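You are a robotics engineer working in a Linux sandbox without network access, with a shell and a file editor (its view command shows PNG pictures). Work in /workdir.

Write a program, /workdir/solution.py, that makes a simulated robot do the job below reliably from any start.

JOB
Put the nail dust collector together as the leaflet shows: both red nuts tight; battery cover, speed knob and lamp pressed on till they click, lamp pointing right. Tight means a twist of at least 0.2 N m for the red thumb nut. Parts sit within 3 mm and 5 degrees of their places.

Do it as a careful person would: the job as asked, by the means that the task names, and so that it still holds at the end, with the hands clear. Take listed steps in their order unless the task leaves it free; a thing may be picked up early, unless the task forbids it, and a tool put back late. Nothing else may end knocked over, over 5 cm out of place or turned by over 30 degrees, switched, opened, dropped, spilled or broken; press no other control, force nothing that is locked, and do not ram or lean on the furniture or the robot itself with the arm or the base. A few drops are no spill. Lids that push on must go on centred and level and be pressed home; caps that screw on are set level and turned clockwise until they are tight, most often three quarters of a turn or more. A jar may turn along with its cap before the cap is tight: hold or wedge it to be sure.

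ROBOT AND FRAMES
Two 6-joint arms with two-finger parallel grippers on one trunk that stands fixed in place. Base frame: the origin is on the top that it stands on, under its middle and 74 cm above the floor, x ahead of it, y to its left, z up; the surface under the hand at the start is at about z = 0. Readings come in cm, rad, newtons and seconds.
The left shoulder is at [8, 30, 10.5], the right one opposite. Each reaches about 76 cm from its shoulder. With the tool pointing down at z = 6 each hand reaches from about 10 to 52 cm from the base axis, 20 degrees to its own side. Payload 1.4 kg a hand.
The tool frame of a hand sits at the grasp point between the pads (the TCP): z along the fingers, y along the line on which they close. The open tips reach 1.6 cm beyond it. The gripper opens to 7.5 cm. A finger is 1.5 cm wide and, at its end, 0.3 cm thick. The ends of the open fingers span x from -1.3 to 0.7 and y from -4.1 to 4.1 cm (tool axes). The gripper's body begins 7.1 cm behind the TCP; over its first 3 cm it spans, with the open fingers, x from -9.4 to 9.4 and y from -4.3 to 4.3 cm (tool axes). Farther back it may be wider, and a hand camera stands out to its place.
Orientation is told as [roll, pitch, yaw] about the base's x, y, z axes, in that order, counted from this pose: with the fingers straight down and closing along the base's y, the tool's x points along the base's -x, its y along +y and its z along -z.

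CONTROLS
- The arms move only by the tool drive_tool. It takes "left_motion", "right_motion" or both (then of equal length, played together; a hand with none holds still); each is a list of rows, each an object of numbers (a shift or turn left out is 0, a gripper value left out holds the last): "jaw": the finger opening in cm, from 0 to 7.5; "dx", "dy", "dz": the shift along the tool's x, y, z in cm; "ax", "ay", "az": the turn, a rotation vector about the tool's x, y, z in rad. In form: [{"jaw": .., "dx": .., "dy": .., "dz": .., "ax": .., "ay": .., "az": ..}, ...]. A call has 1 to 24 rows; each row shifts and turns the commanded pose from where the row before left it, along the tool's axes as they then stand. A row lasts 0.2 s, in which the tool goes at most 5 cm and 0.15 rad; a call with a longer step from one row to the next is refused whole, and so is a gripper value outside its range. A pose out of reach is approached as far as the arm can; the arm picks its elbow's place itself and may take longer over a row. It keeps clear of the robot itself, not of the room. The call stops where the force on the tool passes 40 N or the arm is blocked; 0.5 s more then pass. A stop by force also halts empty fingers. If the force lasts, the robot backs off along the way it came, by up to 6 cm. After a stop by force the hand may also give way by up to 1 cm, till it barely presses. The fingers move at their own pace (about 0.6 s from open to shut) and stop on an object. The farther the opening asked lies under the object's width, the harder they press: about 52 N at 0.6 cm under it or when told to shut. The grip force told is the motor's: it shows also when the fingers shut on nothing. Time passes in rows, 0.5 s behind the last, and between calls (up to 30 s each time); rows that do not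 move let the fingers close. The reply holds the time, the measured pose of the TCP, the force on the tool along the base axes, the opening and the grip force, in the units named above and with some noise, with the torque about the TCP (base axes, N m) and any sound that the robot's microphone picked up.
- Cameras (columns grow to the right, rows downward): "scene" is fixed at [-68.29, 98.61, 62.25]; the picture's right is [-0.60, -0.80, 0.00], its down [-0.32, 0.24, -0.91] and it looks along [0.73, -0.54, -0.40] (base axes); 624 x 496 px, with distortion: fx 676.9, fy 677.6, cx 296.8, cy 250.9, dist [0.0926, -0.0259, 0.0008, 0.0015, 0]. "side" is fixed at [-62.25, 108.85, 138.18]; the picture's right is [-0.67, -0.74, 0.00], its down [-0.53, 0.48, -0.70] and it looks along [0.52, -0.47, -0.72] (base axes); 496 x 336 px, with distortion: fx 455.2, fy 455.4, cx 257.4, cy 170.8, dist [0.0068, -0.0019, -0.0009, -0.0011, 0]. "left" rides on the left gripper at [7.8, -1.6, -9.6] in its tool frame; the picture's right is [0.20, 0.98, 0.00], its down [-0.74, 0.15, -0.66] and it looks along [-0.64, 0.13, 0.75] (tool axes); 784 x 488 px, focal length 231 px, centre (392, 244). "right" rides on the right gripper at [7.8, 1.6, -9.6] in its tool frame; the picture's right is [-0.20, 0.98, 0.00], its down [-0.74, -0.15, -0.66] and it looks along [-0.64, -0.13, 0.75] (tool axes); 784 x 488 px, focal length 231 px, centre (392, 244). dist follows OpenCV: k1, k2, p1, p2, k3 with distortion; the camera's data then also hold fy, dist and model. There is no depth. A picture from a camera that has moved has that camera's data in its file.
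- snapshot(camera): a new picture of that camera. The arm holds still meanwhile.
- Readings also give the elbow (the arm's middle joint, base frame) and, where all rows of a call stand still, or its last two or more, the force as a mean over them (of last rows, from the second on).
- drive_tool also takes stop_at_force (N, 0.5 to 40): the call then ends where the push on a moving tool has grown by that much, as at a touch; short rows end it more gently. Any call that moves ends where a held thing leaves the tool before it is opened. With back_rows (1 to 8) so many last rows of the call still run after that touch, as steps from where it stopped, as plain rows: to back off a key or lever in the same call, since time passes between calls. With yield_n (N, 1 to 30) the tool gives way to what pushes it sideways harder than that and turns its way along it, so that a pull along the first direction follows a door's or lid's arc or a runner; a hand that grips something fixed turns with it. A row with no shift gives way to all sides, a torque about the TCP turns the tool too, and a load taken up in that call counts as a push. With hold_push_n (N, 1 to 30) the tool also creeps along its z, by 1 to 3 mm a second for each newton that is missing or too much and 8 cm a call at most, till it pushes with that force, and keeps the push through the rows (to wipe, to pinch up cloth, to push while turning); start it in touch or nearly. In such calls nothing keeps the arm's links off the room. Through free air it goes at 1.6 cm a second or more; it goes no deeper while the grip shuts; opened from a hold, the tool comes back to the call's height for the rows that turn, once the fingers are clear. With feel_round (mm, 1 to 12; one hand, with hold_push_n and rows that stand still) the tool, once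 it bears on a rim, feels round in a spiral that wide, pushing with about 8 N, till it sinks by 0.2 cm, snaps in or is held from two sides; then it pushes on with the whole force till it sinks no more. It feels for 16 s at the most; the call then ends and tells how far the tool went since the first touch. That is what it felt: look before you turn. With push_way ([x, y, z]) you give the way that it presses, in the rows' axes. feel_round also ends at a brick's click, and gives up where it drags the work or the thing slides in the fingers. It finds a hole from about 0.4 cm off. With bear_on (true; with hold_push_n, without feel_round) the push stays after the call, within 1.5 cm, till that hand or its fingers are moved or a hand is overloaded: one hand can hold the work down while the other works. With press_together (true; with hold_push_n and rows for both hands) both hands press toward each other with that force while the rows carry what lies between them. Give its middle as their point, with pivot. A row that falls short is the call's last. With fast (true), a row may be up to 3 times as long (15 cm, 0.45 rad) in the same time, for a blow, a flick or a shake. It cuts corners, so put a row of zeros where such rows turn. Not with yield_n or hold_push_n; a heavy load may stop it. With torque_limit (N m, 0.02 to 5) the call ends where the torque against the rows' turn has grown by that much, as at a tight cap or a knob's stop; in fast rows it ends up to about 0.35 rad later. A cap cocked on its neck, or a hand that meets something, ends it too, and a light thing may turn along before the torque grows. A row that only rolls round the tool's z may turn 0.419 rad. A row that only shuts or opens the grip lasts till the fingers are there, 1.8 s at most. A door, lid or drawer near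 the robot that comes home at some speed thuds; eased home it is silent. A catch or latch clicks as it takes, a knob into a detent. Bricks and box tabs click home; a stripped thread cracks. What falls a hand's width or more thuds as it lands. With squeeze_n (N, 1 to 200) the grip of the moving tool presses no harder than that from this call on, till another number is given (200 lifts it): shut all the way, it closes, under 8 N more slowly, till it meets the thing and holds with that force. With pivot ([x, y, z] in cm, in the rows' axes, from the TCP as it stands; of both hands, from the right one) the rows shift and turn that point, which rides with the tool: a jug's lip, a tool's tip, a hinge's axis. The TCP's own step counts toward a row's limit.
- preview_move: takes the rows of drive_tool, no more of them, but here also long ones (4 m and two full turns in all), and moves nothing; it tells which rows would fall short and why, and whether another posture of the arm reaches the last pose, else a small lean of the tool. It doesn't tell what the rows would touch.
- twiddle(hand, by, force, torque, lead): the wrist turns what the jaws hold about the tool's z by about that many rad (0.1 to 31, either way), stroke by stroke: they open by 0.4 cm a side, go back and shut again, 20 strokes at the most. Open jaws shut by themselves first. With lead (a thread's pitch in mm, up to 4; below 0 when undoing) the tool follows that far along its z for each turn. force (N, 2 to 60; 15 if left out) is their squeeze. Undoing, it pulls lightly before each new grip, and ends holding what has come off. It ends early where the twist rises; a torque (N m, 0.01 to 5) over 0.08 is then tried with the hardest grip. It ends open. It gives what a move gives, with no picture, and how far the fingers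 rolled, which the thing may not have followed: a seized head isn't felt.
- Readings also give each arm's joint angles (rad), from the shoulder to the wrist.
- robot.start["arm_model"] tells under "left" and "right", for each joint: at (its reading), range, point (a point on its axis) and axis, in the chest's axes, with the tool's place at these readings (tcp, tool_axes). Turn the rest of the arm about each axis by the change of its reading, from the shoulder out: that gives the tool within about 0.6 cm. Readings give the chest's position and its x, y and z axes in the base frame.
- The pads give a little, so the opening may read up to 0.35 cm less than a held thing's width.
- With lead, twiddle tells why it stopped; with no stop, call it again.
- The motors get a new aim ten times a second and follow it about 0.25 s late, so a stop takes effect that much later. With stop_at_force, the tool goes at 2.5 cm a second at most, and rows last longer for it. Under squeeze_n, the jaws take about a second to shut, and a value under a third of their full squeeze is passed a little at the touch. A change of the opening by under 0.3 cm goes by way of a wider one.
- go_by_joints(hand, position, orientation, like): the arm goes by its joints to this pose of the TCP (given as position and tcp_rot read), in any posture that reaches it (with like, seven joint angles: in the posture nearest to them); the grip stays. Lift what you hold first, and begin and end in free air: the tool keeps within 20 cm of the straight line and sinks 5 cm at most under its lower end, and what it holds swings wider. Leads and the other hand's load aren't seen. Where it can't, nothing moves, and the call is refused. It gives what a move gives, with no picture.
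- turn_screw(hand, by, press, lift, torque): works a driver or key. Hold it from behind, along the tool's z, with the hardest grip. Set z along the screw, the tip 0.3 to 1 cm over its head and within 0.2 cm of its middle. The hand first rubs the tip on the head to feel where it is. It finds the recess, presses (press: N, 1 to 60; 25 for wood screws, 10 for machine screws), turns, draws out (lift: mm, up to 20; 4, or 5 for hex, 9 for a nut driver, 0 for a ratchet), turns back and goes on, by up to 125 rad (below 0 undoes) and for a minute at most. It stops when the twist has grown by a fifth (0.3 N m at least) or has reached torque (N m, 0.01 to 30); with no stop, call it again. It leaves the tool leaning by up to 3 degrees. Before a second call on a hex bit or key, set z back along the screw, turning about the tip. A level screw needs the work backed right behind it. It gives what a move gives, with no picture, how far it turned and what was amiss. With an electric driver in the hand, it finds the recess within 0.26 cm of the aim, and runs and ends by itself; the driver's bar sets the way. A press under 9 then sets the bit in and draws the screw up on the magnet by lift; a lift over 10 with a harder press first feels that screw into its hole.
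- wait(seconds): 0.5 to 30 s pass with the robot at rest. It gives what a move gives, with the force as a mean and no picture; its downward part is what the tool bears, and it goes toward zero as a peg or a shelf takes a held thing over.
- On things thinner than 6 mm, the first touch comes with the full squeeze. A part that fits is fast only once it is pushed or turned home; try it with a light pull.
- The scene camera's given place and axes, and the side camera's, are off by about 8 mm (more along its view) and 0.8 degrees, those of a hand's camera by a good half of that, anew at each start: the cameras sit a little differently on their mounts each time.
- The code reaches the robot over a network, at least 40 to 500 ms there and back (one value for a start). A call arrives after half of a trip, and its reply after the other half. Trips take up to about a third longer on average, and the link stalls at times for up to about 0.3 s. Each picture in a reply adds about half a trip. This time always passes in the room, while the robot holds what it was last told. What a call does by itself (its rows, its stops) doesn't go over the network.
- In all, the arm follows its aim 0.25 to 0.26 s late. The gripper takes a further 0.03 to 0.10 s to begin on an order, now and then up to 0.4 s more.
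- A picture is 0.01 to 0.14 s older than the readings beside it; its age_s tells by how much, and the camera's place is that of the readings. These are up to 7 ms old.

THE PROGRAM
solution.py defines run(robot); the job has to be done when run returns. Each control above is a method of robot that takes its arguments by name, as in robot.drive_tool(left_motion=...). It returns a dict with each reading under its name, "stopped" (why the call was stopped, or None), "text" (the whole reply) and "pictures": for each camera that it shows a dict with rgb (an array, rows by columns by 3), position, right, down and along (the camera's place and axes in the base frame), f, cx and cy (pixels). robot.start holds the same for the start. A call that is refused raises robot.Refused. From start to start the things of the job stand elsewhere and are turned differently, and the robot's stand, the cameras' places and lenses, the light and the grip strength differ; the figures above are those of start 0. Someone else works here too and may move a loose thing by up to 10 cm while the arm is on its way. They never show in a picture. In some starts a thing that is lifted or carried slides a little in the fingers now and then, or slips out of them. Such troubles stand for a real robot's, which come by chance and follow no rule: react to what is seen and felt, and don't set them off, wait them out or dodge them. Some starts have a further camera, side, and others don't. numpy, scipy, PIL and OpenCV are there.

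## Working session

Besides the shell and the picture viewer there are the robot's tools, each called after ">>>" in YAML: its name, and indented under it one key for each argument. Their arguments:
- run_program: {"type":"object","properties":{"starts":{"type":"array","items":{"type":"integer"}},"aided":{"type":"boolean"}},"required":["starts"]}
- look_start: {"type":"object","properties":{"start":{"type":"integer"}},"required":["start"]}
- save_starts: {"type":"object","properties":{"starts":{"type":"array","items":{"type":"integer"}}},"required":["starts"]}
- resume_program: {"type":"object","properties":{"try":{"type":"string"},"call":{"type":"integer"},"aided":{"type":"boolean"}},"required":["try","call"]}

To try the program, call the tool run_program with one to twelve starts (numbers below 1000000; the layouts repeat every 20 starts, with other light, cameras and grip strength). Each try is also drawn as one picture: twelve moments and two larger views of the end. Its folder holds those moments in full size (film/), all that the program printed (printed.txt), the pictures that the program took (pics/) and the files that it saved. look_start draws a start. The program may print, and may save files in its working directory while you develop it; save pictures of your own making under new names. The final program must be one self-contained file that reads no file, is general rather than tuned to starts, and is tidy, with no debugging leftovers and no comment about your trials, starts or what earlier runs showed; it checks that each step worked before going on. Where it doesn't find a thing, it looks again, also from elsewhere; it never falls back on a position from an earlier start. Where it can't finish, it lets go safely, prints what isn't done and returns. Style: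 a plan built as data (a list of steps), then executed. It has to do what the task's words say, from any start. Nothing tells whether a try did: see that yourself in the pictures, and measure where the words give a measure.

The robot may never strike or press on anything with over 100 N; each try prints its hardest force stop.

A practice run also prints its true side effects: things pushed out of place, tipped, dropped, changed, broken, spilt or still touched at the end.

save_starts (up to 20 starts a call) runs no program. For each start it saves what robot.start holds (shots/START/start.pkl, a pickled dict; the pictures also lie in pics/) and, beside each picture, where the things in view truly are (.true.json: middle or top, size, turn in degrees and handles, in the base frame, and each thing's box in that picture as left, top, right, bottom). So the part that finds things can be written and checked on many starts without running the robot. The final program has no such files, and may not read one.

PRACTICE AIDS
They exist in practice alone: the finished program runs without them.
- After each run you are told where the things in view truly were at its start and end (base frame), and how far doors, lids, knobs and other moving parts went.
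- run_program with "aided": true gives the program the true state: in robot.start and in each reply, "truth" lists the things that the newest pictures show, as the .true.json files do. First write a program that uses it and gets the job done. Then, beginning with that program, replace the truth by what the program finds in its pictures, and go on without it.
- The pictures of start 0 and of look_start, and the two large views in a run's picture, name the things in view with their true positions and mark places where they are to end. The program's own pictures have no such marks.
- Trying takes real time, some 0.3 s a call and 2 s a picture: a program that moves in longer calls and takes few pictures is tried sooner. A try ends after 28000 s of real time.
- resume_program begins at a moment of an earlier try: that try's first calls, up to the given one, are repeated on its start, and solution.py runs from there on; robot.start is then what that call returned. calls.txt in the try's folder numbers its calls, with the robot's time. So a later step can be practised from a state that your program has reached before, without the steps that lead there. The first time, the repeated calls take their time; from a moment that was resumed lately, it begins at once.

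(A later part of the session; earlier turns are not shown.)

```bash
cd /workdir && cat src/k_job.py
```

```text
# ---------------------------------------------------------------- the job

SURVEY = ([(0, 30, 29, 0.3, 0, 0), (-1.1, 22, 25, 0.19, 0, 0)]
          + [(swing, 20, 30.5, 0.41, -0.55, 1.57) for swing in (-1.3, -0.65, 0, 0.65, 1.3)]
          + [(1.1, 22, 25, 0.19, 0, 0)]
          + [(swing, 34, 31, 0.42, 0.55, -1.57) for swing in (1.4, 0.8, 0.2, -0.4, -1.0)])
LOOKOUTS = np.array([posture(swing, reach, 27, 0.32, -0.35 * spin, spin)
                     for swing, reach, spin in lattice(np.linspace(-1.75, 1.75, 11), (16, 26, 36), (-1.5, 0, 1.5))])
MAX_LEAD = np.array([0.55, 0.55, 1.5 * DEG])
LIGHT_SQUEEZE, FULL_SQUEEZE = 20, 200
PUSHES = (7, 11, 16, 22)
SNUG, TIGHT, VERY_TIGHT = 0.15, 0.31, 0.44
SEATED = spread(0.12, [1, 1, 1.5])
MAX_TURNS = 10


class Missing(Trouble):
    """A thing is not where it should be."""

    def __init__(self, thing):
        super().__init__("the %s is not where it should be" % thing.name)
        self.thing = thing


class Job:
    """The skills that the plan's steps are made of."""

    def __init__(self, robot):
        self.arms = [Arm(hand, robot.start) for hand in SIDES]
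        self.housing, self.leaflet = Thing("housing", housing_shape()), Thing("leaflet", leaflet_shape())
        self.parts = {part.name: part for part in make_parts()}
        self.scene = Scene(self.arms, [self.housing, self.leaflet, *self.parts.values()])
        self.planner, self.driver = Planner(self.scene), Driver(robot, self.arms)
        self.pressed = set()

    # Looking

    def survey(self):
        self.driver.move({arm: posture(arm.aim[0], 34, 29, 0.35, *arm.aim[4:]) for arm in self.arms})
        views = []
        for stop in SURVEY:
            self.driver.move({arm: posture(*stop) for arm in self.arms}, still=1)
            views += [self.driver.picture(arm) for arm in self.arms]
        for arm in self.arms:
            calibrate_mount([view for view in views if view.arm is arm])
        self.scene.calibrate(views)
        for things in ([self.housing], [self.leaflet], self.parts.values()):
            self.find(things, views)
        self.driver.move({arm: arm.parked for arm in self.arms})

    def find(self, things, views, area=TABLE):
        """Places each thing where it fits the pictures best: on the table, where it was last, or on its seat."""
        aside = [other for other in self.scene.things if other in things or other.carrier in things]
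        chart = Chart(views, [(other.shape, other.pose) for other in self.scene.known(aside)], area)
        for thing in things:
            thing.found, rated = False, []
            flat = FLAT + (thing is self.leaflet) * spread([2, 0, 0], 0)
            free = (pose for _, pose in chart.candidates(thing.shape, np.eye(4), thing.period)
                    if self.planner.room_at(apply(pose, thing.shape.spots), self.scene.carried(thing)).min() > 0)
            guesses = [(pose, flat, None) for pose in itertools.islice(free, 3)]
            if thing.carrier is self.housing:
                guesses += [(thing.pose, LOOSE, self.housing), (self.nearest_seat(thing), SEATED, self.housing)]
            for guess in guesses:
                self.scene.put(thing, *guess)
                rated.append(self.scene.rate(thing, views) * (1.1 if guess[1] is SEATED else 1))
            if guesses:
                self.scene.put(thing, *guesses[np.argmax(rated)])
            thing.found = max(rated, default=0) > 0.3
            DEV(self, thing, "FOUND", np.array(rated), thing.found and thing.pose[:3, 3])
        for view in views:
            self.scene.observe(view, self.scene.known())

    def look(self, arm, *wanted):
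        """Takes a picture in which the wanted things have to show unless something hides them."""
        view = self.driver.picture(arm)
        missing = self.scene.observe(view, self.scene.known([self.leaflet, *self.scene.carried(self.scene.other(arm))]))
        arm.nudge, arm.nudged_at = view.nudge, view.joints
        for thing in wanted:
            if thing in missing:
                raise Missing(thing)
        return view

    def look_over(self, points, count, but=()):
        """Pictures from the lookouts of the empty hands that together show these points best."""
        bodies = [(thing.shape, thing.pose) for thing in self.scene.known(but)]
        stops = [(arm, joints) for arm in self.arms if not self.scene.carried(arm)
                 for joints in LOOKOUTS[self.planner.room(arm, LOOKOUTS, MAX_JAW) > 2]]
        shown = np.array([self.driver.outlook(*stop).shows(points, bodies) for stop in stops])
        chosen = []
        for _ in range(count):
            chosen.append(shown.sum(1).argmax())
            shown *= np.where(shown[chosen[-1]] > 0, 0.4, 1)
            shown[chosen[-1]] = 0
        views = []
        for arm, joints in (stops[k] for k in sorted(set(chosen))):
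            self.travel(arm, joints)
            views.append(self.look(arm))
        return views

    def search(self, thing):
        """Looks for a thing from new places: round where it was last, and then all over the table."""
        areas = [(TABLE, 14)]
        if thing.found:
            areas.insert(0, (thing.pose[:2, 3] + np.array([[-1], [1]]) * (13 + thing.shape.radius), 4))
        for area, count in areas:
            self.find([thing], self.look_over(lattice(*np.linspace(*area, 3 * count).T, [1]), count, [thing]), area)
            if thing.found:
                return
        raise Trouble("the %s is nowhere to be seen" % thing.name)

    def nearest_seat(self, part):
        seats = self.housing.pose @ part.seat @ part.twins
        return seats[norm(to_twist(inv(seats) @ part.pose)[:, 3:]).argmin()]

    def judge(self, part):
        """Decides whether a part sits on its seat; if so, it is from then on a landmark of the housing."""
        seat = self.nearest_seat(part)
        x, y, *_, yaw = to_twist(inv(seat) @ part.pose)
        rise = apply(part.pose - seat, part.shape.outline)[:, Z].max()
        part.seated = np.hypot(x, y) < 0.45 and -1 < rise < part.home + 0.3 and (abs(yaw) < 4 * DEG or part.period == ROUND)
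        DEV(self, part, "JUDGE", off(self, part) / _U, round(rise, 2), part.seated)
        if part.seated:
            self.scene.put(part, seat @ turn(Z, yaw), spread([0.07, 0.07, 0.03 + 0.5 * (rise > 0.4)], [0.2, 0.2, 0.6]), self.housing)

    def clicked(self, part):
        """Whether the last sound from the part's catch was that of its taking."""
        sounds = [sound for sound, at in self.driver.clicks
                  if part is min(self.pressed, key=lambda other: norm((self.housing.pose @ other.seat)[:3, 3] - at))]
        return sounds[-1:] == ["snap"]

    # Moving

    def travel(self, arm, joints, short=0):
        """Moves an arm to a posture, or to so many cm short of it, with the other arm out of the way."""
        if joints is not arm.parked:
            self.park(self.scene.other(arm))
        postures, paces = self.planner.route(arm, joints)
        far = norm(arm.motor_pose(postures)[:, :3, 3] - arm.motor_pose(joints)[:3, 3]) >= short
        if far[1:].any():
            end = np.flatnonzero(far)[-1] + 1
            self.driver.move({arm: postures[:end]}, pace=paces[:end])

    def park(self, arm):
        if norm(arm.joints - arm.parked) > 0.05:
            self.travel(arm, arm.parked)

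    def jaws(self, arm, opening, **options):
        self.driver.call("drive_tool", **{arm.hand + "_motion": [{"jaw": float(opening)}]}, **options)

    # Handling

    @staticmethod
    def holds(arm, part):
        return arm.squeeze > 8 and part.grip.width - 0.5 < arm.gap < 1.1 * part.grip.width + 0.3

    def check_grip(self, arm, part):
        if not self.holds(arm, part):
            raise Missing(part)

    def reach(self, arm, part, grip, roll=0.0):
        """Brings the open fingers round a part."""
        part.grip = grip
        self.travel(arm, arm.joints_for(grip.ways(arm, part.pose, roll)[1]), short=8)
        self.jaws(arm, grip.opening(WIDE))
        self.look(arm)
        self.travel(arm, arm.joints_for(grip.ways(arm, part.pose, roll)[1]))
        self.scene.unsettle(part, FLAT / 50)
        self.look(arm, part)
        self.driver.glide(arm, raised(part.pose @ grip.rolled(roll), 0.1))
        self.look(arm)
        self.driver.settle(arm, part.pose @ grip.rolled(roll), 0.12, 4)

    def pick(self, arm, part, grip, roll):
        """Lifts a part; in a hand that leans sideways it may stay level or lean along."""
        self.reach(arm, part, grip, roll)
        self.jaws(arm, 0, squeeze_n=FULL_SQUEEZE)
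        halfway = grip.rolled(roll / 2) @ inv(grip.pose)
        doubt = spread([0.15, 0.15, 0.06], 1.2) + 2 * abs(roll) * LOOSE + np.outer(*[to_twist(halfway)] * 2)
        self.scene.put(part, part.pose @ halfway, doubt, arm)
        self.driver.glide(arm, arm.eased(raised(arm.pose, 2)))
        self.check_grip(arm, part)
        self.look(arm, part)

    def let_go(self, arm, part):
        self.driver.follow({arm: arm.joints})
        self.jaws(arm, max(part.grip.opening(NARROW), min(arm.gap + NARROW, MAX_JAW)))
        self.driver.glide(arm, arm.eased(part.pose @ part.grip.standoff @ inv(part.pose) @ arm.pose))

    def set_down(self, arm, part, pose):
        self.travel(arm, arm.joints_for(raised(pose, HOVER) @ inv(part.local)))
        self.look(arm)
        self.driver.follow({arm: self.driver.line(arm, raised(pose, -0.35) @ inv(part.local))}, pace=0.1)
        self.scene.put(part, pose, FLAT / 2)
        self.let_go(arm, part)
        self.look(arm, part)

    def fetch(self, part):
        """Gets the part into a hand that can mount it, if need be by way of the table; returns its place in the housing."""
        for thing in (self.housing, part):
            if not thing.found:
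                self.search(thing)
        mountings = self.planner.mountings(part, self.housing.pose @ part.seat)
        detour = mountings[0][0] + DETOUR
        for _ in range(3):
            if part.carrier not in self.arms:
                _, arm, grip, roll = self.planner.picking(part, part.pose, [(min(cost, detour), *how) for cost, *how in mountings])
                if arm is None:
                    raise Trouble("the %s or its seat is out of reach" % part.name)
                DEV(self, part, "PICK", arm.hand, round(grip.tilt / DEG), round(roll / DEG), grip.width)
                self.pick(arm, part, grip, roll)
            arm, part.grip = part.carrier, replace(part.grip, pose=inv(part.local))
            cost, pose = self.planner.placing(arm, part, self.housing.pose @ part.seat @ part.twins, part.grip)
            if cost < detour + 1.5 and abs(part.local[Y, Z]) < 0.1:
                return inv(self.housing.pose) @ pose
            DEV(self, part, "RELAY", cost, detour)
            self.set_down(arm, part, self.planner.resting_place(arm, part, mountings))
        raise Trouble("no grip on the %s suits its seat" % part.name)

    def insert(self, arm, part, place):
        """Lowers the part into its place; where it lands on a rim, it is lifted and tried at the likeliest spot left."""
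        spots = lattice(*[np.linspace(-0.4, 0.4, 21)] * 2)
        chances = (1 + (norm(spots) / 0.18) ** 2) ** -2
        lead, lag, lift, pecks = np.zeros(3), 0.1, [], 0

        def at(level):
            x, y, yaw = np.r_[spots[chances.argmax()], 0] + lead
            return arm.joints_for(self.housing.pose @ shift(x, y, level - lag) @ place @ turn(Z, yaw) @ inv(part.local))

        def offset():
            pose = inv(self.housing.pose) @ part.pose
            return np.r_[(pose - place)[:3, 3], to_twist(inv(place) @ pose)[5]]

        self.scene.unsettle(self.housing, FLAT / 100)
        for short in (8, 0):
            self.travel(arm, at(part.travel + HOVER), short)
            self.check_grip(arm, part)
            self.scene.unsettle(part, part.looseness / 100)
            self.look(arm, self.housing, part)
        for _ in range(36):
            before = offset()[Z]
            engaged = before < part.travel - 0.4
            level = before - (0.5 if engaged else 0.38)
            self.driver.follow({arm: lift + [at(level)]}, pace=0.1)
            self.check_grip(arm, part)
            blocked, lift = before - 0.12 < offset()[Z] < part.travel + 0.4, []
            if blocked and pecks % 4 == 0:
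                self.scene.unsettle(part, part.looseness / 100)
                self.look(arm)
            x, y, height, yaw = offset()
            DEV(self, part, "ins", offset() / [1, 1, 1, DEG], spots[chances.argmax()], lead / [1, 1, DEG], round(lag, 2), blocked)
            if blocked and height < part.home + min(0.03 * pecks, 0.45 * (part.travel - part.home)):
                return
            if height > part.travel + 0.4:
                lag = np.clip(lag + 0.7 * (height - level), -0.5, 0.8)
            if blocked or not engaged:
                lead = np.clip(lead + 0.55 * (np.r_[spots[chances.argmax()], 0] - [x, y, yaw]), -MAX_LEAD, MAX_LEAD)
            if blocked:
                chances *= 1 - 0.8 * np.exp(-(norm(spots - [x, y]) / 0.07) ** 2)
                lift, pecks = [at(height + 0.65)], pecks + 1
        raise Trouble("the %s does not go in" % part.name)

    def mount(self, part):
        place = self.fetch(part)
        self.insert(part.carrier, part, place)
        return part.carrier

    def regrip(self, part):
        _, arm, grip, _ = self.planner.picking(part, part.pose, [(0, arm, grip) for arm in self.arms for grip in part.grips])
        if arm is None:
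            raise Trouble("the %s is out of reach" % part.name)
        self.reach(arm, part, grip)
        self.jaws(arm, 0, squeeze_n=FULL_SQUEEZE)
        self.check_grip(arm, part)
        return arm

    def release(self, arm, part):
        """Lets go of a mounted part and checks that it sits."""
        seat = self.nearest_seat(part)
        self.scene.put(part, raised(seat, max(min((part.pose - seat)[Z, 3], part.home - 0.2), 0)), SEATED, self.housing)
        self.let_go(arm, part)
        self.look(arm, self.housing, part)
        self.judge(part)
        if not part.seated:
            raise Missing(part)

    def screw(self, arm, way):
        """Makes a stroke, step by step while the nut resists and else with a light grip; tells whether it is tight."""
        torques = [0]
        for k, joints in enumerate(way):
            self.driver.follow({arm: joints})
            torques.append(arm.torque[Z])
            if torques[-1] > VERY_TIGHT or min(torques[-4:]) > TIGHT:
                return True
            if torques[-1] < SNUG:
                self.driver.follow({arm: way[k:]}, jaw=0, squeeze_n=LIGHT_SQUEEZE)
                break
        return False

    def recover(self, trouble):
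        """Frees the hands of what they do not hold properly, and finds out where a missing thing is."""
        lost = [trouble.thing] if isinstance(trouble, Missing) else []
        for arm in self.arms:
            for part in self.scene.carried(arm):
                if not self.holds(arm, part):
                    self.scene.put(part, part.pose, LOOSE, self.housing)
                    lost = [part]
            if not self.scene.carried(arm) and arm.squeeze > 3:
                self.jaws(arm, min(arm.gap + NARROW, MAX_JAW))
        for thing in lost:
            if thing.carrier in self.arms:
                self.scene.unsettle(thing, 6 * LOOSE)
                self.look(thing.carrier)
            else:
                self.search(thing)
                if thing is not self.housing:
                    self.judge(thing)

    def withdraw(self):
        """Puts down what the hands still hold and parks them."""
        for arm in self.arms:
            for part in self.scene.carried(arm):
                self.set_down(arm, part, self.planner.resting_place(arm, part, [(0, arm, part.grip)]))
            self.park(arm)

    # The kinds of step

    def place(self, part):
        if not part.seated:
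            self.release(self.mount(part), part)

    def press_on(self, part):
        self.pressed.add(part)
        if part.seated and self.clicked(part):
            return
        arm = self.regrip(part) if part.seated else self.mount(part)
        for force in PUSHES:
            if not self.clicked(part):
                lever = (inv(arm.pose) @ part.pose)[:3, 3]
                self.driver.follow({arm: arm.joints + windup(arm.joints, lever, force)}, pace=0.2)
                DEV(self, part, "push", force)
        self.release(arm, part)
        if not self.clicked(part):
            raise Trouble("the %s has not clicked" % part.name)

    def tighten(self, part):
        """Turns a nut down stroke by stroke till it is tight."""
        def tools(angles, level):
            return self.housing.pose @ part.seat @ shift(z=level) @ turn(Z, angles) @ grip.pose

        self.place(part)
        arm, angles = max(((arm, self.planner.stroke(arm, part, self.housing.pose @ part.seat)) for arm in self.arms),
                          key=lambda option: len(option[1]))
        if len(angles) < 4:
            raise Trouble("there is no room to turn the %s" % part.name)
        DEV(self, part, "stroke", arm.hand, angles[[0, -1]] / DEG)
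        grip = part.grip = part.grips[0]
        now = angles.mean()
        self.travel(arm, arm.joints_for(grip.standoff @ tools(now, 0.8)))
        self.jaws(arm, grip.opening(WIDE))
        self.look(arm, self.housing, part)
        self.driver.glide(arm, tools(now, 0.3))
        for stroke in range(int(MAX_TURNS * 2 * np.pi / np.ptp(angles))):
            self.jaws(arm, grip.opening(NARROW))
            self.driver.move({arm: arm.joints_for(tools(np.linspace(now, angles[0], 12), 0.25))})
            if stroke % 3 == 0:
                self.scene.unsettle(part, spread([0.02, 0.02, 0.15], 1))
                self.look(arm)
            self.driver.settle(arm, tools(angles[0], 0.25), 0.17)
            self.jaws(arm, 0, squeeze_n=FULL_SQUEEZE)
            self.check_grip(arm, part)
            if self.screw(arm, arm.joints_for(tools(angles[1:], 0.1))):
                self.scene.put(part, self.housing.pose @ part.seat, SEATED, self.housing)
                return self.release(arm, part)
            now = angles[-1]
            DEV(self, part, "stroke", stroke, arm.torque, arm.squeeze)
        raise Trouble("the %s does not get tight" % part.name)

    def inspect(self, *parts):
        """Makes sure that these parts are still on, putting back what has come off."""
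        for part in parts:
            (self.press_on if part in self.pressed else self.place)(part)
        views = self.look_over(np.vstack([apply(part.pose, part.shape.spots) for part in parts]), 3, parts)
        for part in parts:
            DEV(self, part, "rate", self.scene.rate(part, views))
            if self.scene.rate(part, views) < 0.15:
                raise Missing(part)
```

>>> run_program:
  starts: [50,53,54,55,56,57,58,59,60,62,64,67]
  aided: true

```text
start 50: the program ran to its end; ended at 1107 s after 634 calls; force stops 0; side effects: none; picture: runs/030_start50/film.png
truly, at the start (base frame, cm): dust collector housing middle [26.4, -17.9, 4.8], turned -76.0 degrees; fan unit middle [22.1, -44.1, 2.0], turned 178.0 degrees; pleated filter middle [31.1, 12.6, 1.3], turned -168.0 degrees; metal grille middle [57.5, 13.1, 0.9], turned 165.0 degrees; battery pack middle [21.6, -67.6, 1.2], turned 177.0 degrees; dust brush middle [52.3, -65.6, 3.4], turned -10.0 degrees; wrist rest middle [57.0, -55.0, 1.7], turned -17.0 degrees; red thumb nut middle [31.4, -55.0, 0.8], turned 51.0 degrees; red thumb nut middle [47.9, -25.7, 0.8], turned -137.0 degrees; battery cover middle [39.5, -59.5, 0.9], turned -62.0 degrees; speed knob middle [7.4, -47.6, 0.9], turned -156.0 degrees; clip-on lamp middle [24.4, -58.2, 4.9], turned 88.0 degrees
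truly, at the end (base frame, cm): dust collector housing middle [26.3, -17.8, 4.8], turned -77.0 degrees; fan unit middle [23.9, -18.4, 2.9], turned -77.0 degrees; pleated filter middle [23.9, -18.4, 6.5], turned -77.0 degrees; metal grille middle [23.9, -18.5, 8.8], turned 103.0 degrees; battery pack middle [20.6, -5.0, 8.7], turned -76.0 degrees; dust brush middle [34.4, -30.1, 10.9], turned 48.0 degrees; wrist rest middle [33.3, -16.1, 10.2], turned 104.0 degrees; red thumb nut middle [25.3, -24.2, 4.1], turned 77.0 degrees; red thumb nut middle [22.5, -12.5, 4.1], turned -83.0 degrees; battery cover middle [20.7, -5.0, 9.4], turned -77.0 degrees; speed knob middle [24.2, -32.5, 9.5], turned -83.0 degrees; clip-on lamp middle [29.0, -4.7, 13.5], turned -76.0 degrees; folded purple t-shirt middle [26.6, 72.3, 0.9], turned -91.0 degrees
                                                                                                                                                                                                                                                                                                                                                                                                                                                                                                                                                                                                                                                                                                                                                                                                                                                                                                                                                                                                                                                                                                                                                                                                                                                                                                                                                                                                                                                                                                                                                                                                            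                                                                                                                                                                                                                                                                                                                                                                                                                                                                                                                                                                                                                                                                                                                                                                                                                                                                                                                                                                             
ALL OK []

start 53: the program ran to its end; ended at 1181 s after 678 calls; force stops 0; side effects: none; picture: runs/030_start53/film.png
truly, at the start (base frame, cm): dust collector housing middle [31.0, -20.6, 4.8], turned -90.0 degrees; fan unit middle [13.0, -49.0, 2.0], turned 95.0 degrees; pleated filter middle [20.7, 11.5, 1.3], turned 4.0 degrees; metal grille middle [43.9, 13.1, 0.9], turned -86.0 degrees; battery pack middle [8.4, -63.6, 1.2], turned 29.0 degrees; dust brush middle [47.7, -15.4, 3.4], turned 55.0 degrees; wrist rest middle [55.6, -49.1, 1.7], turned 17.0 degrees; red thumb nut middle [28.8, -61.9, 0.8], turned -180.0 degrees; red thumb nut middle [16.4, -31.8, 0.8], turned -141.0 degrees; battery cover middle [36.2, -47.6, 0.9], turned -154.0 degrees; speed knob middle [21.8, -44.1, 0.9], turned -17.0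 degrees; clip-on lamp middle [53.6, -60.2, 4.9], turned 74.0 degrees; sealed red polish bottle middle [-17.4, -72.3, 3.6], turned -180.0 degrees; sealed teal polish bottle middle [-17.4, -79.3, 3.6], turned -169.0 degrees; sealed white polish bottle middle [-17.4, -86.3, 2.9], turned -158.0 degrees; sealed pink polish bottle middle [-23.6, -72.3, 3.6], turned 158.0 degrees
truly, at the end (base frame, cm): dust collector housing middle [30.9, -20.6, 4.8], turned -90.0 degrees; fan unit middle [28.4, -20.7, 2.9], turned 90.0 degrees; pleated filter middle [28.4, -20.7, 6.5], turned 90.0 degrees; metal grille middle [28.4, -20.6, 8.8], turned -90.0 degrees; battery pack middle [28.5, -6.8, 8.7], turned 90.0 degrees; dust brush middle [35.8, -34.4, 10.9], turned -5.0 degrees; wrist rest middle [38.1, -20.7, 10.2], turned 90.0 degrees; red thumb nut middle [28.4, -26.6, 4.1], turned -149.0 degrees; red thumb nut middle [28.5, -14.6, 4.1], turned -155.0 degrees; battery cover middle [28.5, -6.8, 9.4], turned -90.0 degrees; speed knob middle [25.4, -34.4, 9.5], turned 12.0 degrees; clip-on lamp middle [36.6, -8.5, 13.5], turned -90.0 degrees; folded purple t-shirt middle [26.6, 72.3, 0.9], turned -91.0 degrees
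                                                                                                                                                                                                                                                                                                                                                                                                                                                                                                                                                                                                                                                                                                                                                                                                                                                                                                                                                                                                                                                                                                                                                                                                                                                                                                                                                                                                                                                                                                                                                                                                                                                                                                                                                                                                                                                                                                                                                                                                                                                                                                                                                                                                                                                                                                                                                                                                                                                                                                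                                                                                         
ALL OK []

start 54: the program ran to its end; ended at 1221 s after 642 calls; force stops 0; side effects: none; picture: runs/030_start54/film.png
truly, at the start (base frame, cm): dust collector housing middle [23.9, 12.5, 4.8], turned 89.0 degrees; fan unit middle [16.4, -11.9, 2.0], turned 175.0 degrees; pleated filter middle [22.9, 44.1, 1.3], turned -29.0 degrees; metal grille middle [49.2, 57.4, 0.9], turned 180.0 degrees; battery pack middle [18.2, -23.5, 1.2], turned -149.0 degrees; dust brush middle [39.2, 16.0, 3.4], turned -153.0 degrees; wrist rest middle [55.1, -14.4, 1.7], turned -99.0 degrees; red thumb nut middle [40.6, 24.6, 0.8], turned -178.0 degrees; red thumb nut middle [46.2, 28.1, 0.8], turned 59.0 degrees; battery cover middle [34.8, -14.7, 0.9], turned -108.0 degrees; speed knob middle [46.7, -6.2, 0.9], turned 163.0 degrees; clip-on lamp middle [46.2, -19.9, 4.9], turned -105.0 degrees; dust collector leaflet middle [62.1, 20.0, 13.3], turned -90.0 degrees
truly, at the end (base frame, cm): dust collector housing middle [23.9, 12.4, 4.8], turned 89.0 degrees; fan unit middle [26.4, 12.4, 2.9], turned -91.0 degrees; pleated filter middle [26.4, 12.4, 6.5], turned -91.0 degrees; metal grille middle [26.5, 12.4, 8.8], turned 89.0 degrees; battery pack middle [26.3, -1.5, 8.7], turned 89.0 degrees; dust brush middle [19.0, 26.2, 10.9], turned -154.0 degrees; wrist rest middle [16.7, 12.4, 10.2], turned -91.0 degrees; red thumb nut middle [26.4, 6.3, 4.1], turned 138.0 degrees; red thumb nut middle [26.5, 18.3, 4.1], turned -7.0 degrees; battery cover middle [26.3, -1.5, 9.4], turned -91.0 degrees; speed knob middle [29.6, 26.1, 9.5], turned -138.0 degrees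; clip-on lamp middle [18.2, 0.3, 13.5], turned 89.0 degrees; sealed white polish bottle middle [-17.4, -46.3, 2.9], turned -158.0 degrees; sealed teal polish bottle middle [-17.4, -39.3, 3.6], turned -169.0 degrees
                                                                                                                                                                                                                                                                                                                                                                                                                                                                                                                                                                                                                                                                                                                                                                                                                                                                                                                                                                                                                                                                                                                                                                                                                                                                                                                                                                                                                                                                                                                                                                                                                                                                                                                                                                                                                                                                                                                                                                                                                                                                                                                                                                                                                                                                        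                                                                                                                                                                                                                                                                                                   
FAILED ['place grille']

start 55: the program ran to its end; ended at 1341 s after 776 calls; force stops 0; side effects: none; picture: runs/030_start55/film.png
truly, at the start (base frame, cm): dust collector housing middle [26.1, 5.3, 4.8], turned 163.0 degrees; fan unit middle [18.7, -43.9, 2.0], turned -132.0 degrees; pleated filter middle [24.3, 37.6, 1.3], turned 174.0 degrees; metal grille middle [48.3, 30.8, 0.9], turned -174.0 degrees; battery pack middle [16.5, -23.4, 1.2], turned -142.0 degrees; dust brush middle [40.0, -16.6, 3.4], turned -159.0 degrees; wrist rest middle [56.5, -33.7, 1.7], turned -172.0 degrees; red thumb nut middle [35.2, -22.5, 0.8], turned 73.0 degrees; red thumb nut middle [46.7, -20.7, 0.8], turned 103.0 degrees; battery cover middle [38.7, -35.0, 0.9], turned -100.0 degrees; speed knob middle [32.0, -28.5, 0.9], turned -119.0 degrees; clip-on lamp middle [58.3, -49.4, 4.9], turned -61.0 degrees; dust collector leaflet middle [62.4, -2.2, 13.3], turned -87.0 degrees
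truly, at the end (base frame, cm): dust collector housing middle [25.9, 5.3, 4.8], turned 163.0 degrees; fan unit middle [26.7, 7.7, 2.9], turned 163.0 degrees; pleated filter middle [26.6, 7.7, 6.5], turned 163.0 degrees; metal grille middle [26.6, 7.7, 8.8], turned 163.0 degrees; battery pack middle [39.7, 3.7, 8.7], turned -17.0 degrees; dust brush middle [11.2, 4.5, 10.9], turned -54.0 degrees; wrist rest middle [23.8, -1.6, 10.2], turned 163.0 degrees; red thumb nut middle [20.9, 9.5, 4.1], turned -17.0 degrees; red thumb nut middle [32.4, 6.0, 4.1], turned -145.0 degrees; battery cover middle [39.8, 3.7, 9.4], turned -17.0 degrees; speed knob middle [14.3, 14.6, 9.5], turned -31.0 degrees; clip-on lamp middle [35.9, -3.5, 13.5], turned 163.0 degrees; sealed red polish bottle middle [-17.4, -52.3, 3.6], turned -180.0 degrees; sealed teal polish bottle middle [-17.4, -59.3, 3.6], turned -169.0 degrees
                                                                                                                                                                                                                                                                                                                                                                                                                                                                                                                                                                                                                                                                                                                                                                                                                                                                                                                                                                                                                                                                                                                                                                                                                                                                                                                                                                                                                                                                                                                                        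                                                                                                                                                                                                                                                                                                                                                                                                                                                                                                                                                                                                                                                                                                                                                                                                                                                                                                                                                                                                                                                 
ALL OK []

start 56: the program ran to its end; ended at 1048 s after 601 calls; force stops 0; side effects: none; picture: runs/030_start56/film.png
truly, at the start (base frame, cm): dust collector housing middle [32.5, 21.5, 4.8], turned -90.0 degrees; fan unit middle [30.4, -4.9, 2.0], turned -88.0 degrees; pleated filter middle [19.0, 51.2, 1.3], turned 36.0 degrees; metal grille middle [45.2, 54.8, 0.9], turned -93.0 degrees; battery pack middle [19.5, -24.3, 1.2], turned -81.0 degrees; dust brush middle [16.0, -11.1, 3.4], turned 101.0 degrees; wrist rest middle [57.2, -17.8, 1.7], turned -61.0 degrees; red thumb nut middle [25.1, -18.0, 0.8], turned -164.0 degrees; red thumb nut middle [47.0, 10.7, 0.8], turned -150.0 degrees; battery cover middle [43.6, -18.4, 0.9],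 turned -54.0 degrees; speed knob middle [41.4, -4.6, 0.9], turned 86.0 degrees; clip-on lamp middle [28.8, -30.5, 4.9], turned -27.0 degrees; dust collector leaflet middle [62.1, 20.0, 13.3], turned -90.0 degrees
truly, at the end (base frame, cm): dust collector housing middle [32.5, 21.5, 4.8], turned -90.0 degrees; fan unit middle [29.9, 21.5, 3.1], turned -90.0 degrees; pleated filter middle [30.0, 21.6, 6.6], turned -90.0 degrees; metal grille middle [29.9, 21.4, 8.8], turned -90.0 degrees; battery pack middle [29.9, 35.3, 8.7], turned 91.0 degrees; dust brush middle [37.5, 7.8, 10.9], turned 116.0 degrees; wrist rest middle [39.6, 21.6, 10.2], turned -90.0 degrees; red thumb nut middle [30.0, 27.5, 4.1], turned -90.0 degrees; battery cover middle [29.9, 35.3, 9.4], turned -89.0 degrees; speed knob middle [27.0, 7.7, 9.5], turned 70.0 degrees; clip-on lamp middle [38.0, 33.7, 13.5], turned -90.0 degrees; sealed white polish bottle middle [-17.4, -46.3, 2.9], turned -158.0 degrees; sealed teal polish bottle middle [-17.4, -39.3, 3.6], turned -169.0 degrees
                                                                                                                                                                                                                                                                                                                                                                                                                                                                                                                                                                                                                                                                                                                                                                                                                                                                                                                                                                                                                                                                                                                                                                                                                                                                                                                                                                          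                                                                                                                                                                                                                                                                                                                                                                                                                                                                                                                                                                                                                                                                                                                                                                                                                                                                                                                                                                                                                                                                                                                                                                                           
FAILED ['tighten second nut']

start 57: the program ran to its end; ended at 1045 s after 627 calls; force stops 0; side effects: none; picture: runs/030_start57/film.png
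truly, at the start (base frame, cm): dust collector housing middle [35.4, 20.4, 4.8], turned 80.0 degrees; fan unit middle [13.1, -7.0, 2.0], turned 90.0 degrees; pleated filter middle [9.0, 53.2, 1.3], turned -54.0 degrees; metal grille middle [43.8, 56.7, 0.9], turned -81.0 degrees; battery pack middle [28.3, -28.0, 1.2], turned 151.0 degrees; dust brush middle [59.7, -4.4, 3.4], turned 57.0 degrees; wrist rest middle [49.3, -11.5, 1.7], turned -90.0 degrees; red thumb nut middle [11.3, -19.4, 0.8], turned 66.0 degrees; red thumb nut middle [19.7, 22.6, 0.8], turned -176.0 degrees; battery cover middle [39.3, -19.5, 0.9], turned -15.0 degrees; speed knob middle [33.7, -5.9, 0.9], turned 171.0 degrees; clip-on lamp middle [53.9, -28.3, 4.9], turned -82.0 degrees; dust collector leaflet middle [61.5, 21.8, 13.3], turned -90.0 degrees
truly, at the end (base frame, cm): dust collector housing middle [35.4, 20.4, 4.8], turned 80.0 degrees; fan unit middle [37.9, 20.0, 2.9], turned 80.0 degrees; pleated filter middle [38.0, 20.0, 6.5], turned -100.0 degrees; metal grille middle [37.9, 19.8, 8.8], turned -100.0 degrees; battery pack middle [35.5, 6.4, 8.7], turned -100.0 degrees; dust brush middle [32.8, 34.8, 10.9], turned -178.0 degrees; wrist rest middle [28.3, 21.5, 10.2], turned -100.0 degrees; red thumb nut middle [36.8, 14.0, 4.1], turned 92.0 degrees; red thumb nut middle [38.9, 25.8, 4.1], turned -75.0 degrees; battery cover middle [35.5, 6.3, 9.4], turned 80.0 degrees; speed knob middle [43.2, 33.0, 9.5], turned -138.0 degrees; clip-on lamp middle [27.8, 9.3, 13.5], turned 79.0 degrees; sealed white polish bottle middle [-17.4, -46.3, 2.9], turned -158.0 degrees; sealed teal polish bottle middle [-17.4, -39.3, 3.6], turned -169.0 degrees
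                                                                                                                                                                                                                                                                                                                                                                                                                                                                                                                                                                                                                                                                                                                                                                                                                                                                                                                                                                                                                                                                                                                                                                                                                                                                                                                                                                                                                                                                                                                                                                                                                                                                                                                                                                                                                                                                                                                                                                                                                                                                                                                                                                                                                                                                                                                                                                                                                                                                                                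                                                                                         
ALL OK []

start 58: the program ran to its end; ended at 1484 s after 694 calls; force stops 0; side effects: none; picture: runs/030_start58/film.png
truly, at the start (base frame, cm): dust collector housing middle [27.5, 0.3, 4.8], turned 160.0 degrees; fan unit middle [19.6, -27.4, 2.0], turned -104.0 degrees; pleated filter middle [24.8, 26.8, 1.3], turned -163.0 degrees; metal grille middle [51.2, 34.0, 0.9], turned -8.0 degrees; battery pack middle [17.0, -42.9, 1.2], turned 100.0 degrees; dust brush middle [33.6, -26.0, 3.4], turned -28.0 degrees; wrist rest middle [59.0, -36.7, 1.7], turned -121.0 degrees; red thumb nut middle [34.9, -48.0, 0.8], turned -50.0 degrees; red thumb nut middle [45.7, -23.2, 0.8], turned -1.0 degrees; battery cover middle [43.0, -39.7, 0.9], turned 100.0 degrees; speed knob middle [30.2, -35.9, 0.9], turned 21.0 degrees; clip-on lamp middle [44.0, -53.7, 4.9], turned -99.0 degrees; dust collector leaflet middle [61.5, -0.3, 13.3], turned -93.0 degrees; sealed red polish bottle middle [-17.4, -52.3, 3.6], turned -180.0 degrees; sealed teal polish bottle middle [-17.4, -59.3, 3.6], turned -169.0 degrees; sealed white polish bottle middle [-17.4, -66.3, 2.9], turned -158.0 degrees
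truly, at the end (base frame, cm): dust collector housing middle [27.6, 0.2, 4.8], turned 160.0 degrees; fan unit middle [28.4, 2.5, 2.9], turned -20.0 degrees; pleated filter middle [28.4, 2.6, 6.5], turned 160.0 degrees; metal grille middle [28.4, 2.6, 8.8], turned -20.0 degrees; battery pack middle [41.3, -2.2, 8.7], turned 160.0 degrees; dust brush middle [12.9, 0.2, 10.9], turned 71.0 degrees; wrist rest middle [25.1, -6.5, 10.2], turned 160.0 degrees; red thumb nut middle [22.8, 4.6, 4.1], turned 23.0 degrees; red thumb nut middle [34.0, 0.5, 4.1], turned 57.0 degrees; battery cover middle [41.4, -2.2, 9.4], turned 160.0 degrees; speed knob middle [16.5, 10.1, 9.5], turned 107.0 degrees; clip-on lamp middle [37.0, -9.2, 13.5], turned 160.0 degrees; sealed red polish bottle middle [-17.4, -52.3, 3.6], turned -180.0 degrees; sealed teal polish bottle middle [-17.4, -59.3, 3.6], turned -169.0 degrees
                                                                                                                                                                                                                                                                                                                                                                                                                                                                                                                                                                                                                                                                                                                                                                                                                                                                                                                                                                                                                                                                                                                                                                                                                                                                                                                                                                                                                                                                                                                                          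                                                                                                                                                                                                                                                                                                                                                                                                                                                                                                                                                                                                                                                                                                                                                                                                                                                                                                                                                                                                                                               
ALL OK []

start 59: the program ran to its end; ended at 1214 s after 679 calls; force stops 0; side effects: none; picture: runs/030_start59/film.png
truly, at the start (base frame, cm): dust collector housing middle [27.3, -14.8, 4.8], turned 179.0 degrees; fan unit middle [19.7, -48.4, 2.0], turned 102.0 degrees; pleated filter middle [21.6, 12.3, 1.3], turned 122.0 degrees; metal grille middle [49.9, 17.9, 0.9], turned -179.0 degrees; battery pack middle [21.9, -66.0, 1.2], turned -5.0 degrees; dust brush middle [31.3, -48.4, 3.4], turned -52.0 degrees; wrist rest middle [39.9, -72.8, 1.7], turned 13.0 degrees; red thumb nut middle [59.6, -54.3, 0.8], turned -133.0 degrees; red thumb nut middle [37.9, -35.2, 0.8], turned 161.0 degrees; battery cover middle [34.3, -58.2, 0.9],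 turned -88.0 degrees; speed knob middle [46.7, -45.4, 0.9], turned 105.0 degrees; clip-on lamp middle [50.5, -53.9, 4.9], turned 129.0 degrees; sealed red polish bottle middle [-17.4, -72.3, 3.6], turned -180.0 degrees
truly, at the end (base frame, cm): dust collector housing middle [27.2, -14.8, 4.8], turned 179.0 degrees; fan unit middle [27.2, -12.4, 2.9], turned 179.0 degrees; pleated filter middle [27.2, -12.4, 6.5], turned -1.0 degrees; metal grille middle [27.4, -12.4, 8.8], turned 179.0 degrees; battery pack middle [41.0, -12.6, 8.7], turned 179.0 degrees; dust brush middle [13.4, -19.7, 10.9], turned 22.0 degrees; wrist rest middle [27.2, -22.1, 10.2], turned 179.0 degrees; red thumb nut middle [21.3, -12.3, 4.1], turned -136.0 degrees; red thumb nut middle [33.3, -12.4, 4.1], turned -138.0 degrees; battery cover middle [41.1, -12.6, 9.4], turned -1.0 degrees; speed knob middle [13.5, -9.1, 9.5], turned 119.0 degrees; clip-on lamp middle [39.3, -20.6, 13.5], turned 179.0 degrees; folded purple t-shirt middle [26.6, 72.3, 0.9], turned -91.0 degrees
                                                                                                                                                                                                                                                                                                                                                                                                                                                                                                                                                                                                                                                                                                                                                                                                                                                                                                                                                                                                                                                                                                                                                                                                                                                                                                                                                                             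                                                                                                                                                                                                                                                                                                                                                                                                                                                                                                                                                                                                                                                                                                                                                                                                                                                                                                                                                                                                                                                                                                                                                                                                            
ALL OK []

start 60: the program ran to its end; ended at 1177 s after 705 calls; force stops 0; side effects: none; picture: runs/030_start60/film.png
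truly, at the start (base frame, cm): dust collector housing middle [29.5, 27.4, 4.8], turned 85.0 degrees; fan unit middle [16.3, 0.2, 2.0], turned 140.0 degrees; pleated filter middle [19.4, 57.0, 1.3], turned -152.0 degrees; metal grille middle [49.1, 60.6, 0.9], turned 158.0 degrees; battery pack middle [39.6, -6.0, 1.2], turned -130.0 degrees; dust brush middle [7.6, -14.9, 3.4], turned -162.0 degrees; wrist rest middle [58.2, -13.6, 1.7], turned -165.0 degrees; red thumb nut middle [38.5, -33.2, 0.8], turned 54.0 degrees; red thumb nut middle [28.1, -22.3, 0.8], turned 95.0 degrees; battery cover middle [38.4, -16.9, 0.9], turned -79.0 degrees; speed knob middle [30.1, 5.4, 0.9], turned 180.0 degrees; clip-on lamp middle [24.9, -14.6, 4.9], turned -42.0 degrees; dust collector leaflet middle [57.6, 19.5, 13.3], turned -82.0 degrees
truly, at the end (base frame, cm): dust collector housing middle [29.5, 27.2, 4.8], turned 84.0 degrees; fan unit middle [32.0, 26.9, 2.9], turned -96.0 degrees; pleated filter middle [32.1, 26.8, 6.5], turned -96.0 degrees; metal grille middle [32.0, 26.9, 8.8], turned 84.0 degrees; battery pack middle [30.5, 13.2, 8.7], turned -96.0 degrees; dust brush middle [25.9, 41.4, 10.9], turned -17.0 degrees; wrist rest middle [22.3, 27.9, 10.2], turned 84.0 degrees; red thumb nut middle [31.4, 21.0, 4.1], turned 106.0 degrees; red thumb nut middle [32.6, 32.9, 4.1], turned -133.0 degrees; battery cover middle [30.6, 13.2, 9.4], turned 84.0 degrees; speed knob middle [36.4, 40.4, 9.5], turned -36.0 degrees; clip-on lamp middle [22.7, 15.7, 13.5], turned 85.0 degrees; sealed white polish bottle middle [-17.4, -46.3, 2.9], turned -158.0 degrees; sealed teal polish bottle middle [-17.4, -39.3, 3.6], turned -169.0 degrees
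                                                                                                                                                                                                                                                                                                                                                                                                                                                                                                                                                                                                                                                                                                                                                                                                                                                                                                                                                                                                                                                                                                                                                                                                                                                                                                                                                                                                                                                                                                                                                                                                                                                                                                                                                                                                                                                                                                                                                                                                                                                                                                                                                                                                                                                                                                                                                                                                                                                                                                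                                                                                         
ALL OK []

start 62: the program ran to its end; ended at 1289 s after 674 calls; force stops 0; side effects: none; picture: runs/030_start62/film.png
truly, at the start (base frame, cm): dust collector housing middle [26.1, -6.3, 4.8], turned -16.0 degrees; fan unit middle [28.6, -32.7, 2.0], turned -88.0 degrees; pleated filter middle [24.2, 27.0, 1.3], turned -96.0 degrees; metal grille middle [55.3, 27.9, 0.9], turned -150.0 degrees; battery pack middle [11.5, -50.5, 1.2], turned 26.0 degrees; dust brush middle [30.7, -65.5, 3.4], turned 46.0 degrees; wrist rest middle [57.1, -49.1, 1.7], turned -114.0 degrees; red thumb nut middle [21.0, -53.5, 0.8], turned -26.0 degrees; red thumb nut middle [17.9, -39.2, 0.8], turned -109.0 degrees; battery cover middle [36.8, -47.0, 0.9], turned -93.0 degrees; speed knob middle [39.1, -34.7, 0.9], turned 18.0 degrees; clip-on lamp middle [28.7, -49.2, 4.9], turned 96.0 degrees; sealed red polish bottle middle [-17.4, -62.3, 3.6], turned -180.0 degrees; sealed teal polish bottle middle [-17.4, -69.3, 3.6], turned -169.0 degrees; dust collector leaflet middle [59.0, -10.2, 13.3], turned -94.0 degrees; sealed pink polish bottle middle [-23.6, -62.3, 3.6], turned 158.0 degrees
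truly, at the end (base frame, cm): dust collector housing middle [26.1, -6.4, 4.8], turned -16.0 degrees; fan unit middle [25.4, -8.8, 2.9], turned -16.0 degrees; pleated filter middle [25.4, -8.8, 6.5], turned -16.0 degrees; metal grille middle [25.5, -8.7, 8.8], turned 164.0 degrees; dust brush middle [40.7, -5.5, 10.9], turned 134.0 degrees; wrist rest middle [28.1, 0.6, 10.2], turned -17.0 degrees; red thumb nut middle [19.6, -7.1, 4.1], turned 56.0 degrees; red thumb nut middle [31.1, -10.5, 4.1], turned -20.0 degrees; battery cover middle [12.1, -4.9, 9.4], turned -16.0 degrees; speed knob middle [37.8, -15.5, 9.5], turned 45.0 degrees; clip-on lamp middle [16.0, 2.4, 13.5], turned -16.0 degrees; folded purple t-shirt middle [26.6, 82.3, 0.9], turned -91.0 degrees; sealed red polish bottle middle [-17.4, -62.3, 3.6], turned -180.0 degrees
                                                                                                                                                                                                                                                                                                                                                                                                                                                                                                                                                                                                                                                                                                                                                                                                                                                                                                                                                                                                                                                                                                                                                                                                                                                                                                                                                                                                                                                                                                                                                                                                      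                                                                                                                                                                                                                                                                                                                                                                                                                                                                                                                                                                                                                                                                                                                                                                                                                                                                                                                                                                                   
ALL OK []

start 64: the program ran to its end; ended at 1659 s after 864 calls; force stops 0; side effects: none; picture: runs/030_start64/film.png
truly, at the start (base frame, cm): dust collector housing middle [33.1, 23.5, 4.8], turned 4.0 degrees; fan unit middle [11.2, -12.9, 2.0], turned 172.0 degrees; pleated filter middle [26.7, 50.5, 1.3], turned -130.0 degrees; metal grille middle [54.2, 47.5, 0.9], turned 169.0 degrees; battery pack middle [33.5, -30.1, 1.2], turned 80.0 degrees; dust brush middle [16.0, 3.4, 3.4], turned 139.0 degrees; wrist rest middle [34.6, 3.5, 1.7], turned 24.0 degrees; red thumb nut middle [13.0, -33.4, 0.8], turned 3.0 degrees; red thumb nut middle [32.8, -16.8, 0.8], turned -66.0 degrees; battery cover middle [44.8, -33.4, 0.9], turned -144.0 degrees; speed knob middle [44.4, -25.4, 0.9], turned 152.0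 degrees; clip-on lamp middle [28.1, -40.5, 4.9], turned -174.0 degrees; dust collector leaflet middle [61.9, 7.2, 13.3], turned -90.0 degrees
truly, at the end (base frame, cm): dust collector housing middle [33.0, 23.5, 4.8], turned 4.0 degrees; fan unit middle [33.2, 20.9, 2.9], turned -176.0 degrees; pleated filter middle [33.2, 20.9, 6.5], turned -176.0 degrees; metal grille middle [33.2, 20.9, 8.8], turned -176.0 degrees; battery pack middle [19.5, 19.9, 8.7], turned -176.0 degrees; dust brush middle [46.4, 29.4, 10.9], turned -142.0 degrees; wrist rest middle [32.5, 30.7, 10.2], turned 4.0 degrees; red thumb nut middle [39.2, 21.4, 4.1], turned 14.0 degrees; red thumb nut middle [27.2, 20.5, 4.1], turned -52.0 degrees; battery cover middle [19.4, 20.0, 9.4], turned 4.0 degrees; speed knob middle [47.2, 19.0, 9.5], turned -85.0 degrees; clip-on lamp middle [20.5, 28.2, 13.5], turned 4.0 degrees; sealed teal polish bottle middle [-17.4, -49.3, 3.6], turned -169.0 degrees; sealed red polish bottle middle [-17.4, -42.3, 3.6], turned -180.0 degrees; sealed white polish bottle middle [-17.4, -56.3, 2.9], turned -158.0 degrees
                                                                                                                                                                                                                                                                                                                                                                                                                                                                                                                                                                                                                                                                                                                                                                                                                                                                                                                                                                                                                                                                                                                                                                                                                                                                                                       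                                                                                                                                                                                                                                                                                                                                                                                                                                                                                                                                                                                                                                                                                                                                                                                                                                                                                                                                                                                                                                                                                                                                                                                                                                                                                  
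ALL OK []

start 67: the program ran to its end; ended at 1373 s after 725 calls; force stops 0; side effects: none; picture: runs/030_start67/film.png
truly, at the start (base frame, cm): dust collector housing middle [32.9, 24.5, 4.8], turned -91.0 degrees; fan unit middle [21.8, -2.3, 2.0], turned -109.0 degrees; pleated filter middle [8.7, 48.3, 1.3], turned 66.0 degrees; metal grille middle [46.7, 60.7, 0.9], turned 155.0 degrees; battery pack middle [16.7, -28.7, 1.2], turned 104.0 degrees; dust brush middle [37.7, 2.3, 3.4], turned -22.0 degrees; wrist rest middle [60.3, -15.9, 1.7], turned 82.0 degrees; red thumb nut middle [36.8, -20.4, 0.8], turned -114.0 degrees; red thumb nut middle [16.3, 16.4, 0.8], turned -109.0 degrees; battery cover middle [37.7, -12.9, 0.9], turned -114.0 degrees; speed knob middle [39.0, -3.6, 0.9], turned -73.0 degrees; clip-on lamp middle [28.1, -17.6, 4.9], turned 82.0 degrees; dust collector leaflet middle [60.5, 23.2, 13.3], turned -83.0 degrees
truly, at the end (base frame, cm): dust collector housing middle [32.9, 24.5, 4.8], turned -91.0 degrees; fan unit middle [30.4, 24.6, 2.9], turned -91.0 degrees; pleated filter middle [30.4, 24.6, 6.5], turned -91.0 degrees; metal grille middle [30.5, 24.5, 8.8], turned 89.0 degrees; battery pack middle [30.6, 38.4, 8.7], turned 89.0 degrees; dust brush middle [37.6, 10.7, 10.9], turned -23.0 degrees; wrist rest middle [40.1, 24.4, 10.2], turned -91.0 degrees; red thumb nut middle [30.5, 30.6, 4.1], turned -89.0 degrees; red thumb nut middle [30.3, 18.6, 4.1], turned -69.0 degrees; battery cover middle [30.7, 38.4, 9.4], turned 89.0 degrees; speed knob middle [27.1, 10.8, 9.5], turned -59.0 degrees; clip-on lamp middle [38.7, 36.5, 13.5], turned -91.0 degrees; sealed red polish bottle middle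 [-17.4, -32.3, 3.6], turned -180.0 degrees
                                                                                                                                                                                                                                                                                                                                                                                                                                                                                                                                                                                                                                                                                                                                                                                                                                                                                                                                                                                                                                                                                                                                                                                                                                                                                                                                                                                                                                                                                                                                                                                                                                                                                                                                                                                                                                                                                                                                                                                                                                                                                                                                                                                                                                                                                                                                                                                                                                                    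                                                                                                                                     
ALL OK []
```

```bash
cd /workdir && cat tr.sh p.sh && ./tr.sh 030
```

```text
#!/bin/bash
# tr.sh run : troubles
for d in runs/$(printf %03d $1)_start*; do s=${d##*start}; echo "--- $s"; W=400 bash p.sh $1 $s | awk '/^ #/{n=$1} /^(place|press on|tighten|survey|withdraw|inspect|check)[a-z ]*:|Error|Trouble:/{print n, substr($0,1,130)} /heard/&&!/heard: snap/{print n, substr($0,index($0,"heard"),60)}' | awk '{k=$0; sub(/^[^ ]* /,"",k); if(k==p){printf " +"} else {printf "\n%s",$0}; p=k}' | tail -n +2; echo; done
#!/bin/bash
# p.sh run start
cat /workdir/runs/$(printf %03d $1)_start$2/printed.txt | sed -E "s/'(left|right)_mean[^']*'(, )?//g; s/'stops so far[^']*'(, )?//; s/'head pan[^']*'(, )?//; s/\[\]//; s/ +/ /g" | cut -c1-${W:-260}bash: ./tr.sh: Permission denied
```

```bash
cd /workdir && bash tr.sh 30
```

```text
--- 50
#432 place grille: something is in the left arm's way
--- 53
#470 place battery: the battery is not where it should be
--- 54
#390 place grille: the grille is not where it should be
#409 place grille: something is in the left arm's way
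#426 place grille: the grille is not where it should be
--- 55
#643 place wrist rest: the wrist rest does not go in
#646 place wrist rest: the wrist rest is not where it should be
--- 56
#239 tighten second nut: there is no room to turn the second nut + +
#457 place wrist rest: stopped in row 8 (left hand): the held thing left the tool; the commanded pose is now the measured one
--- 57

--- 58
#557 press on speed knob: the speed knob does not go in
#585 place wrist rest: something is in the right arm's way
#614 press on lamp: something is in the right arm's way
--- 59
#55 heard: thud', 'stopped in row 9 (right hand): the held thing
#55 place fan: stopped in row 9 (right hand): the held thing left the tool; the commanded pose is now the measured one
--- 60
#565 press on speed knob: the speed knob is not where it should be
#634 place wrist rest: the wrist rest is not where it should be
--- 62
#76 place first nut: the first nut is not where it should be
--- 64
#55 place fan: stopped in row 11 (left hand): the held thing left the tool; the commanded pose is now the measured one
#273 place second nut: the second nut is not where it should be
#720 place wrist rest: the wrist rest is not where it should be +
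--- 67
#474 press on battery cover: the battery cover is not where it should be
#579 place wrist rest: something is in the right arm's way +
```

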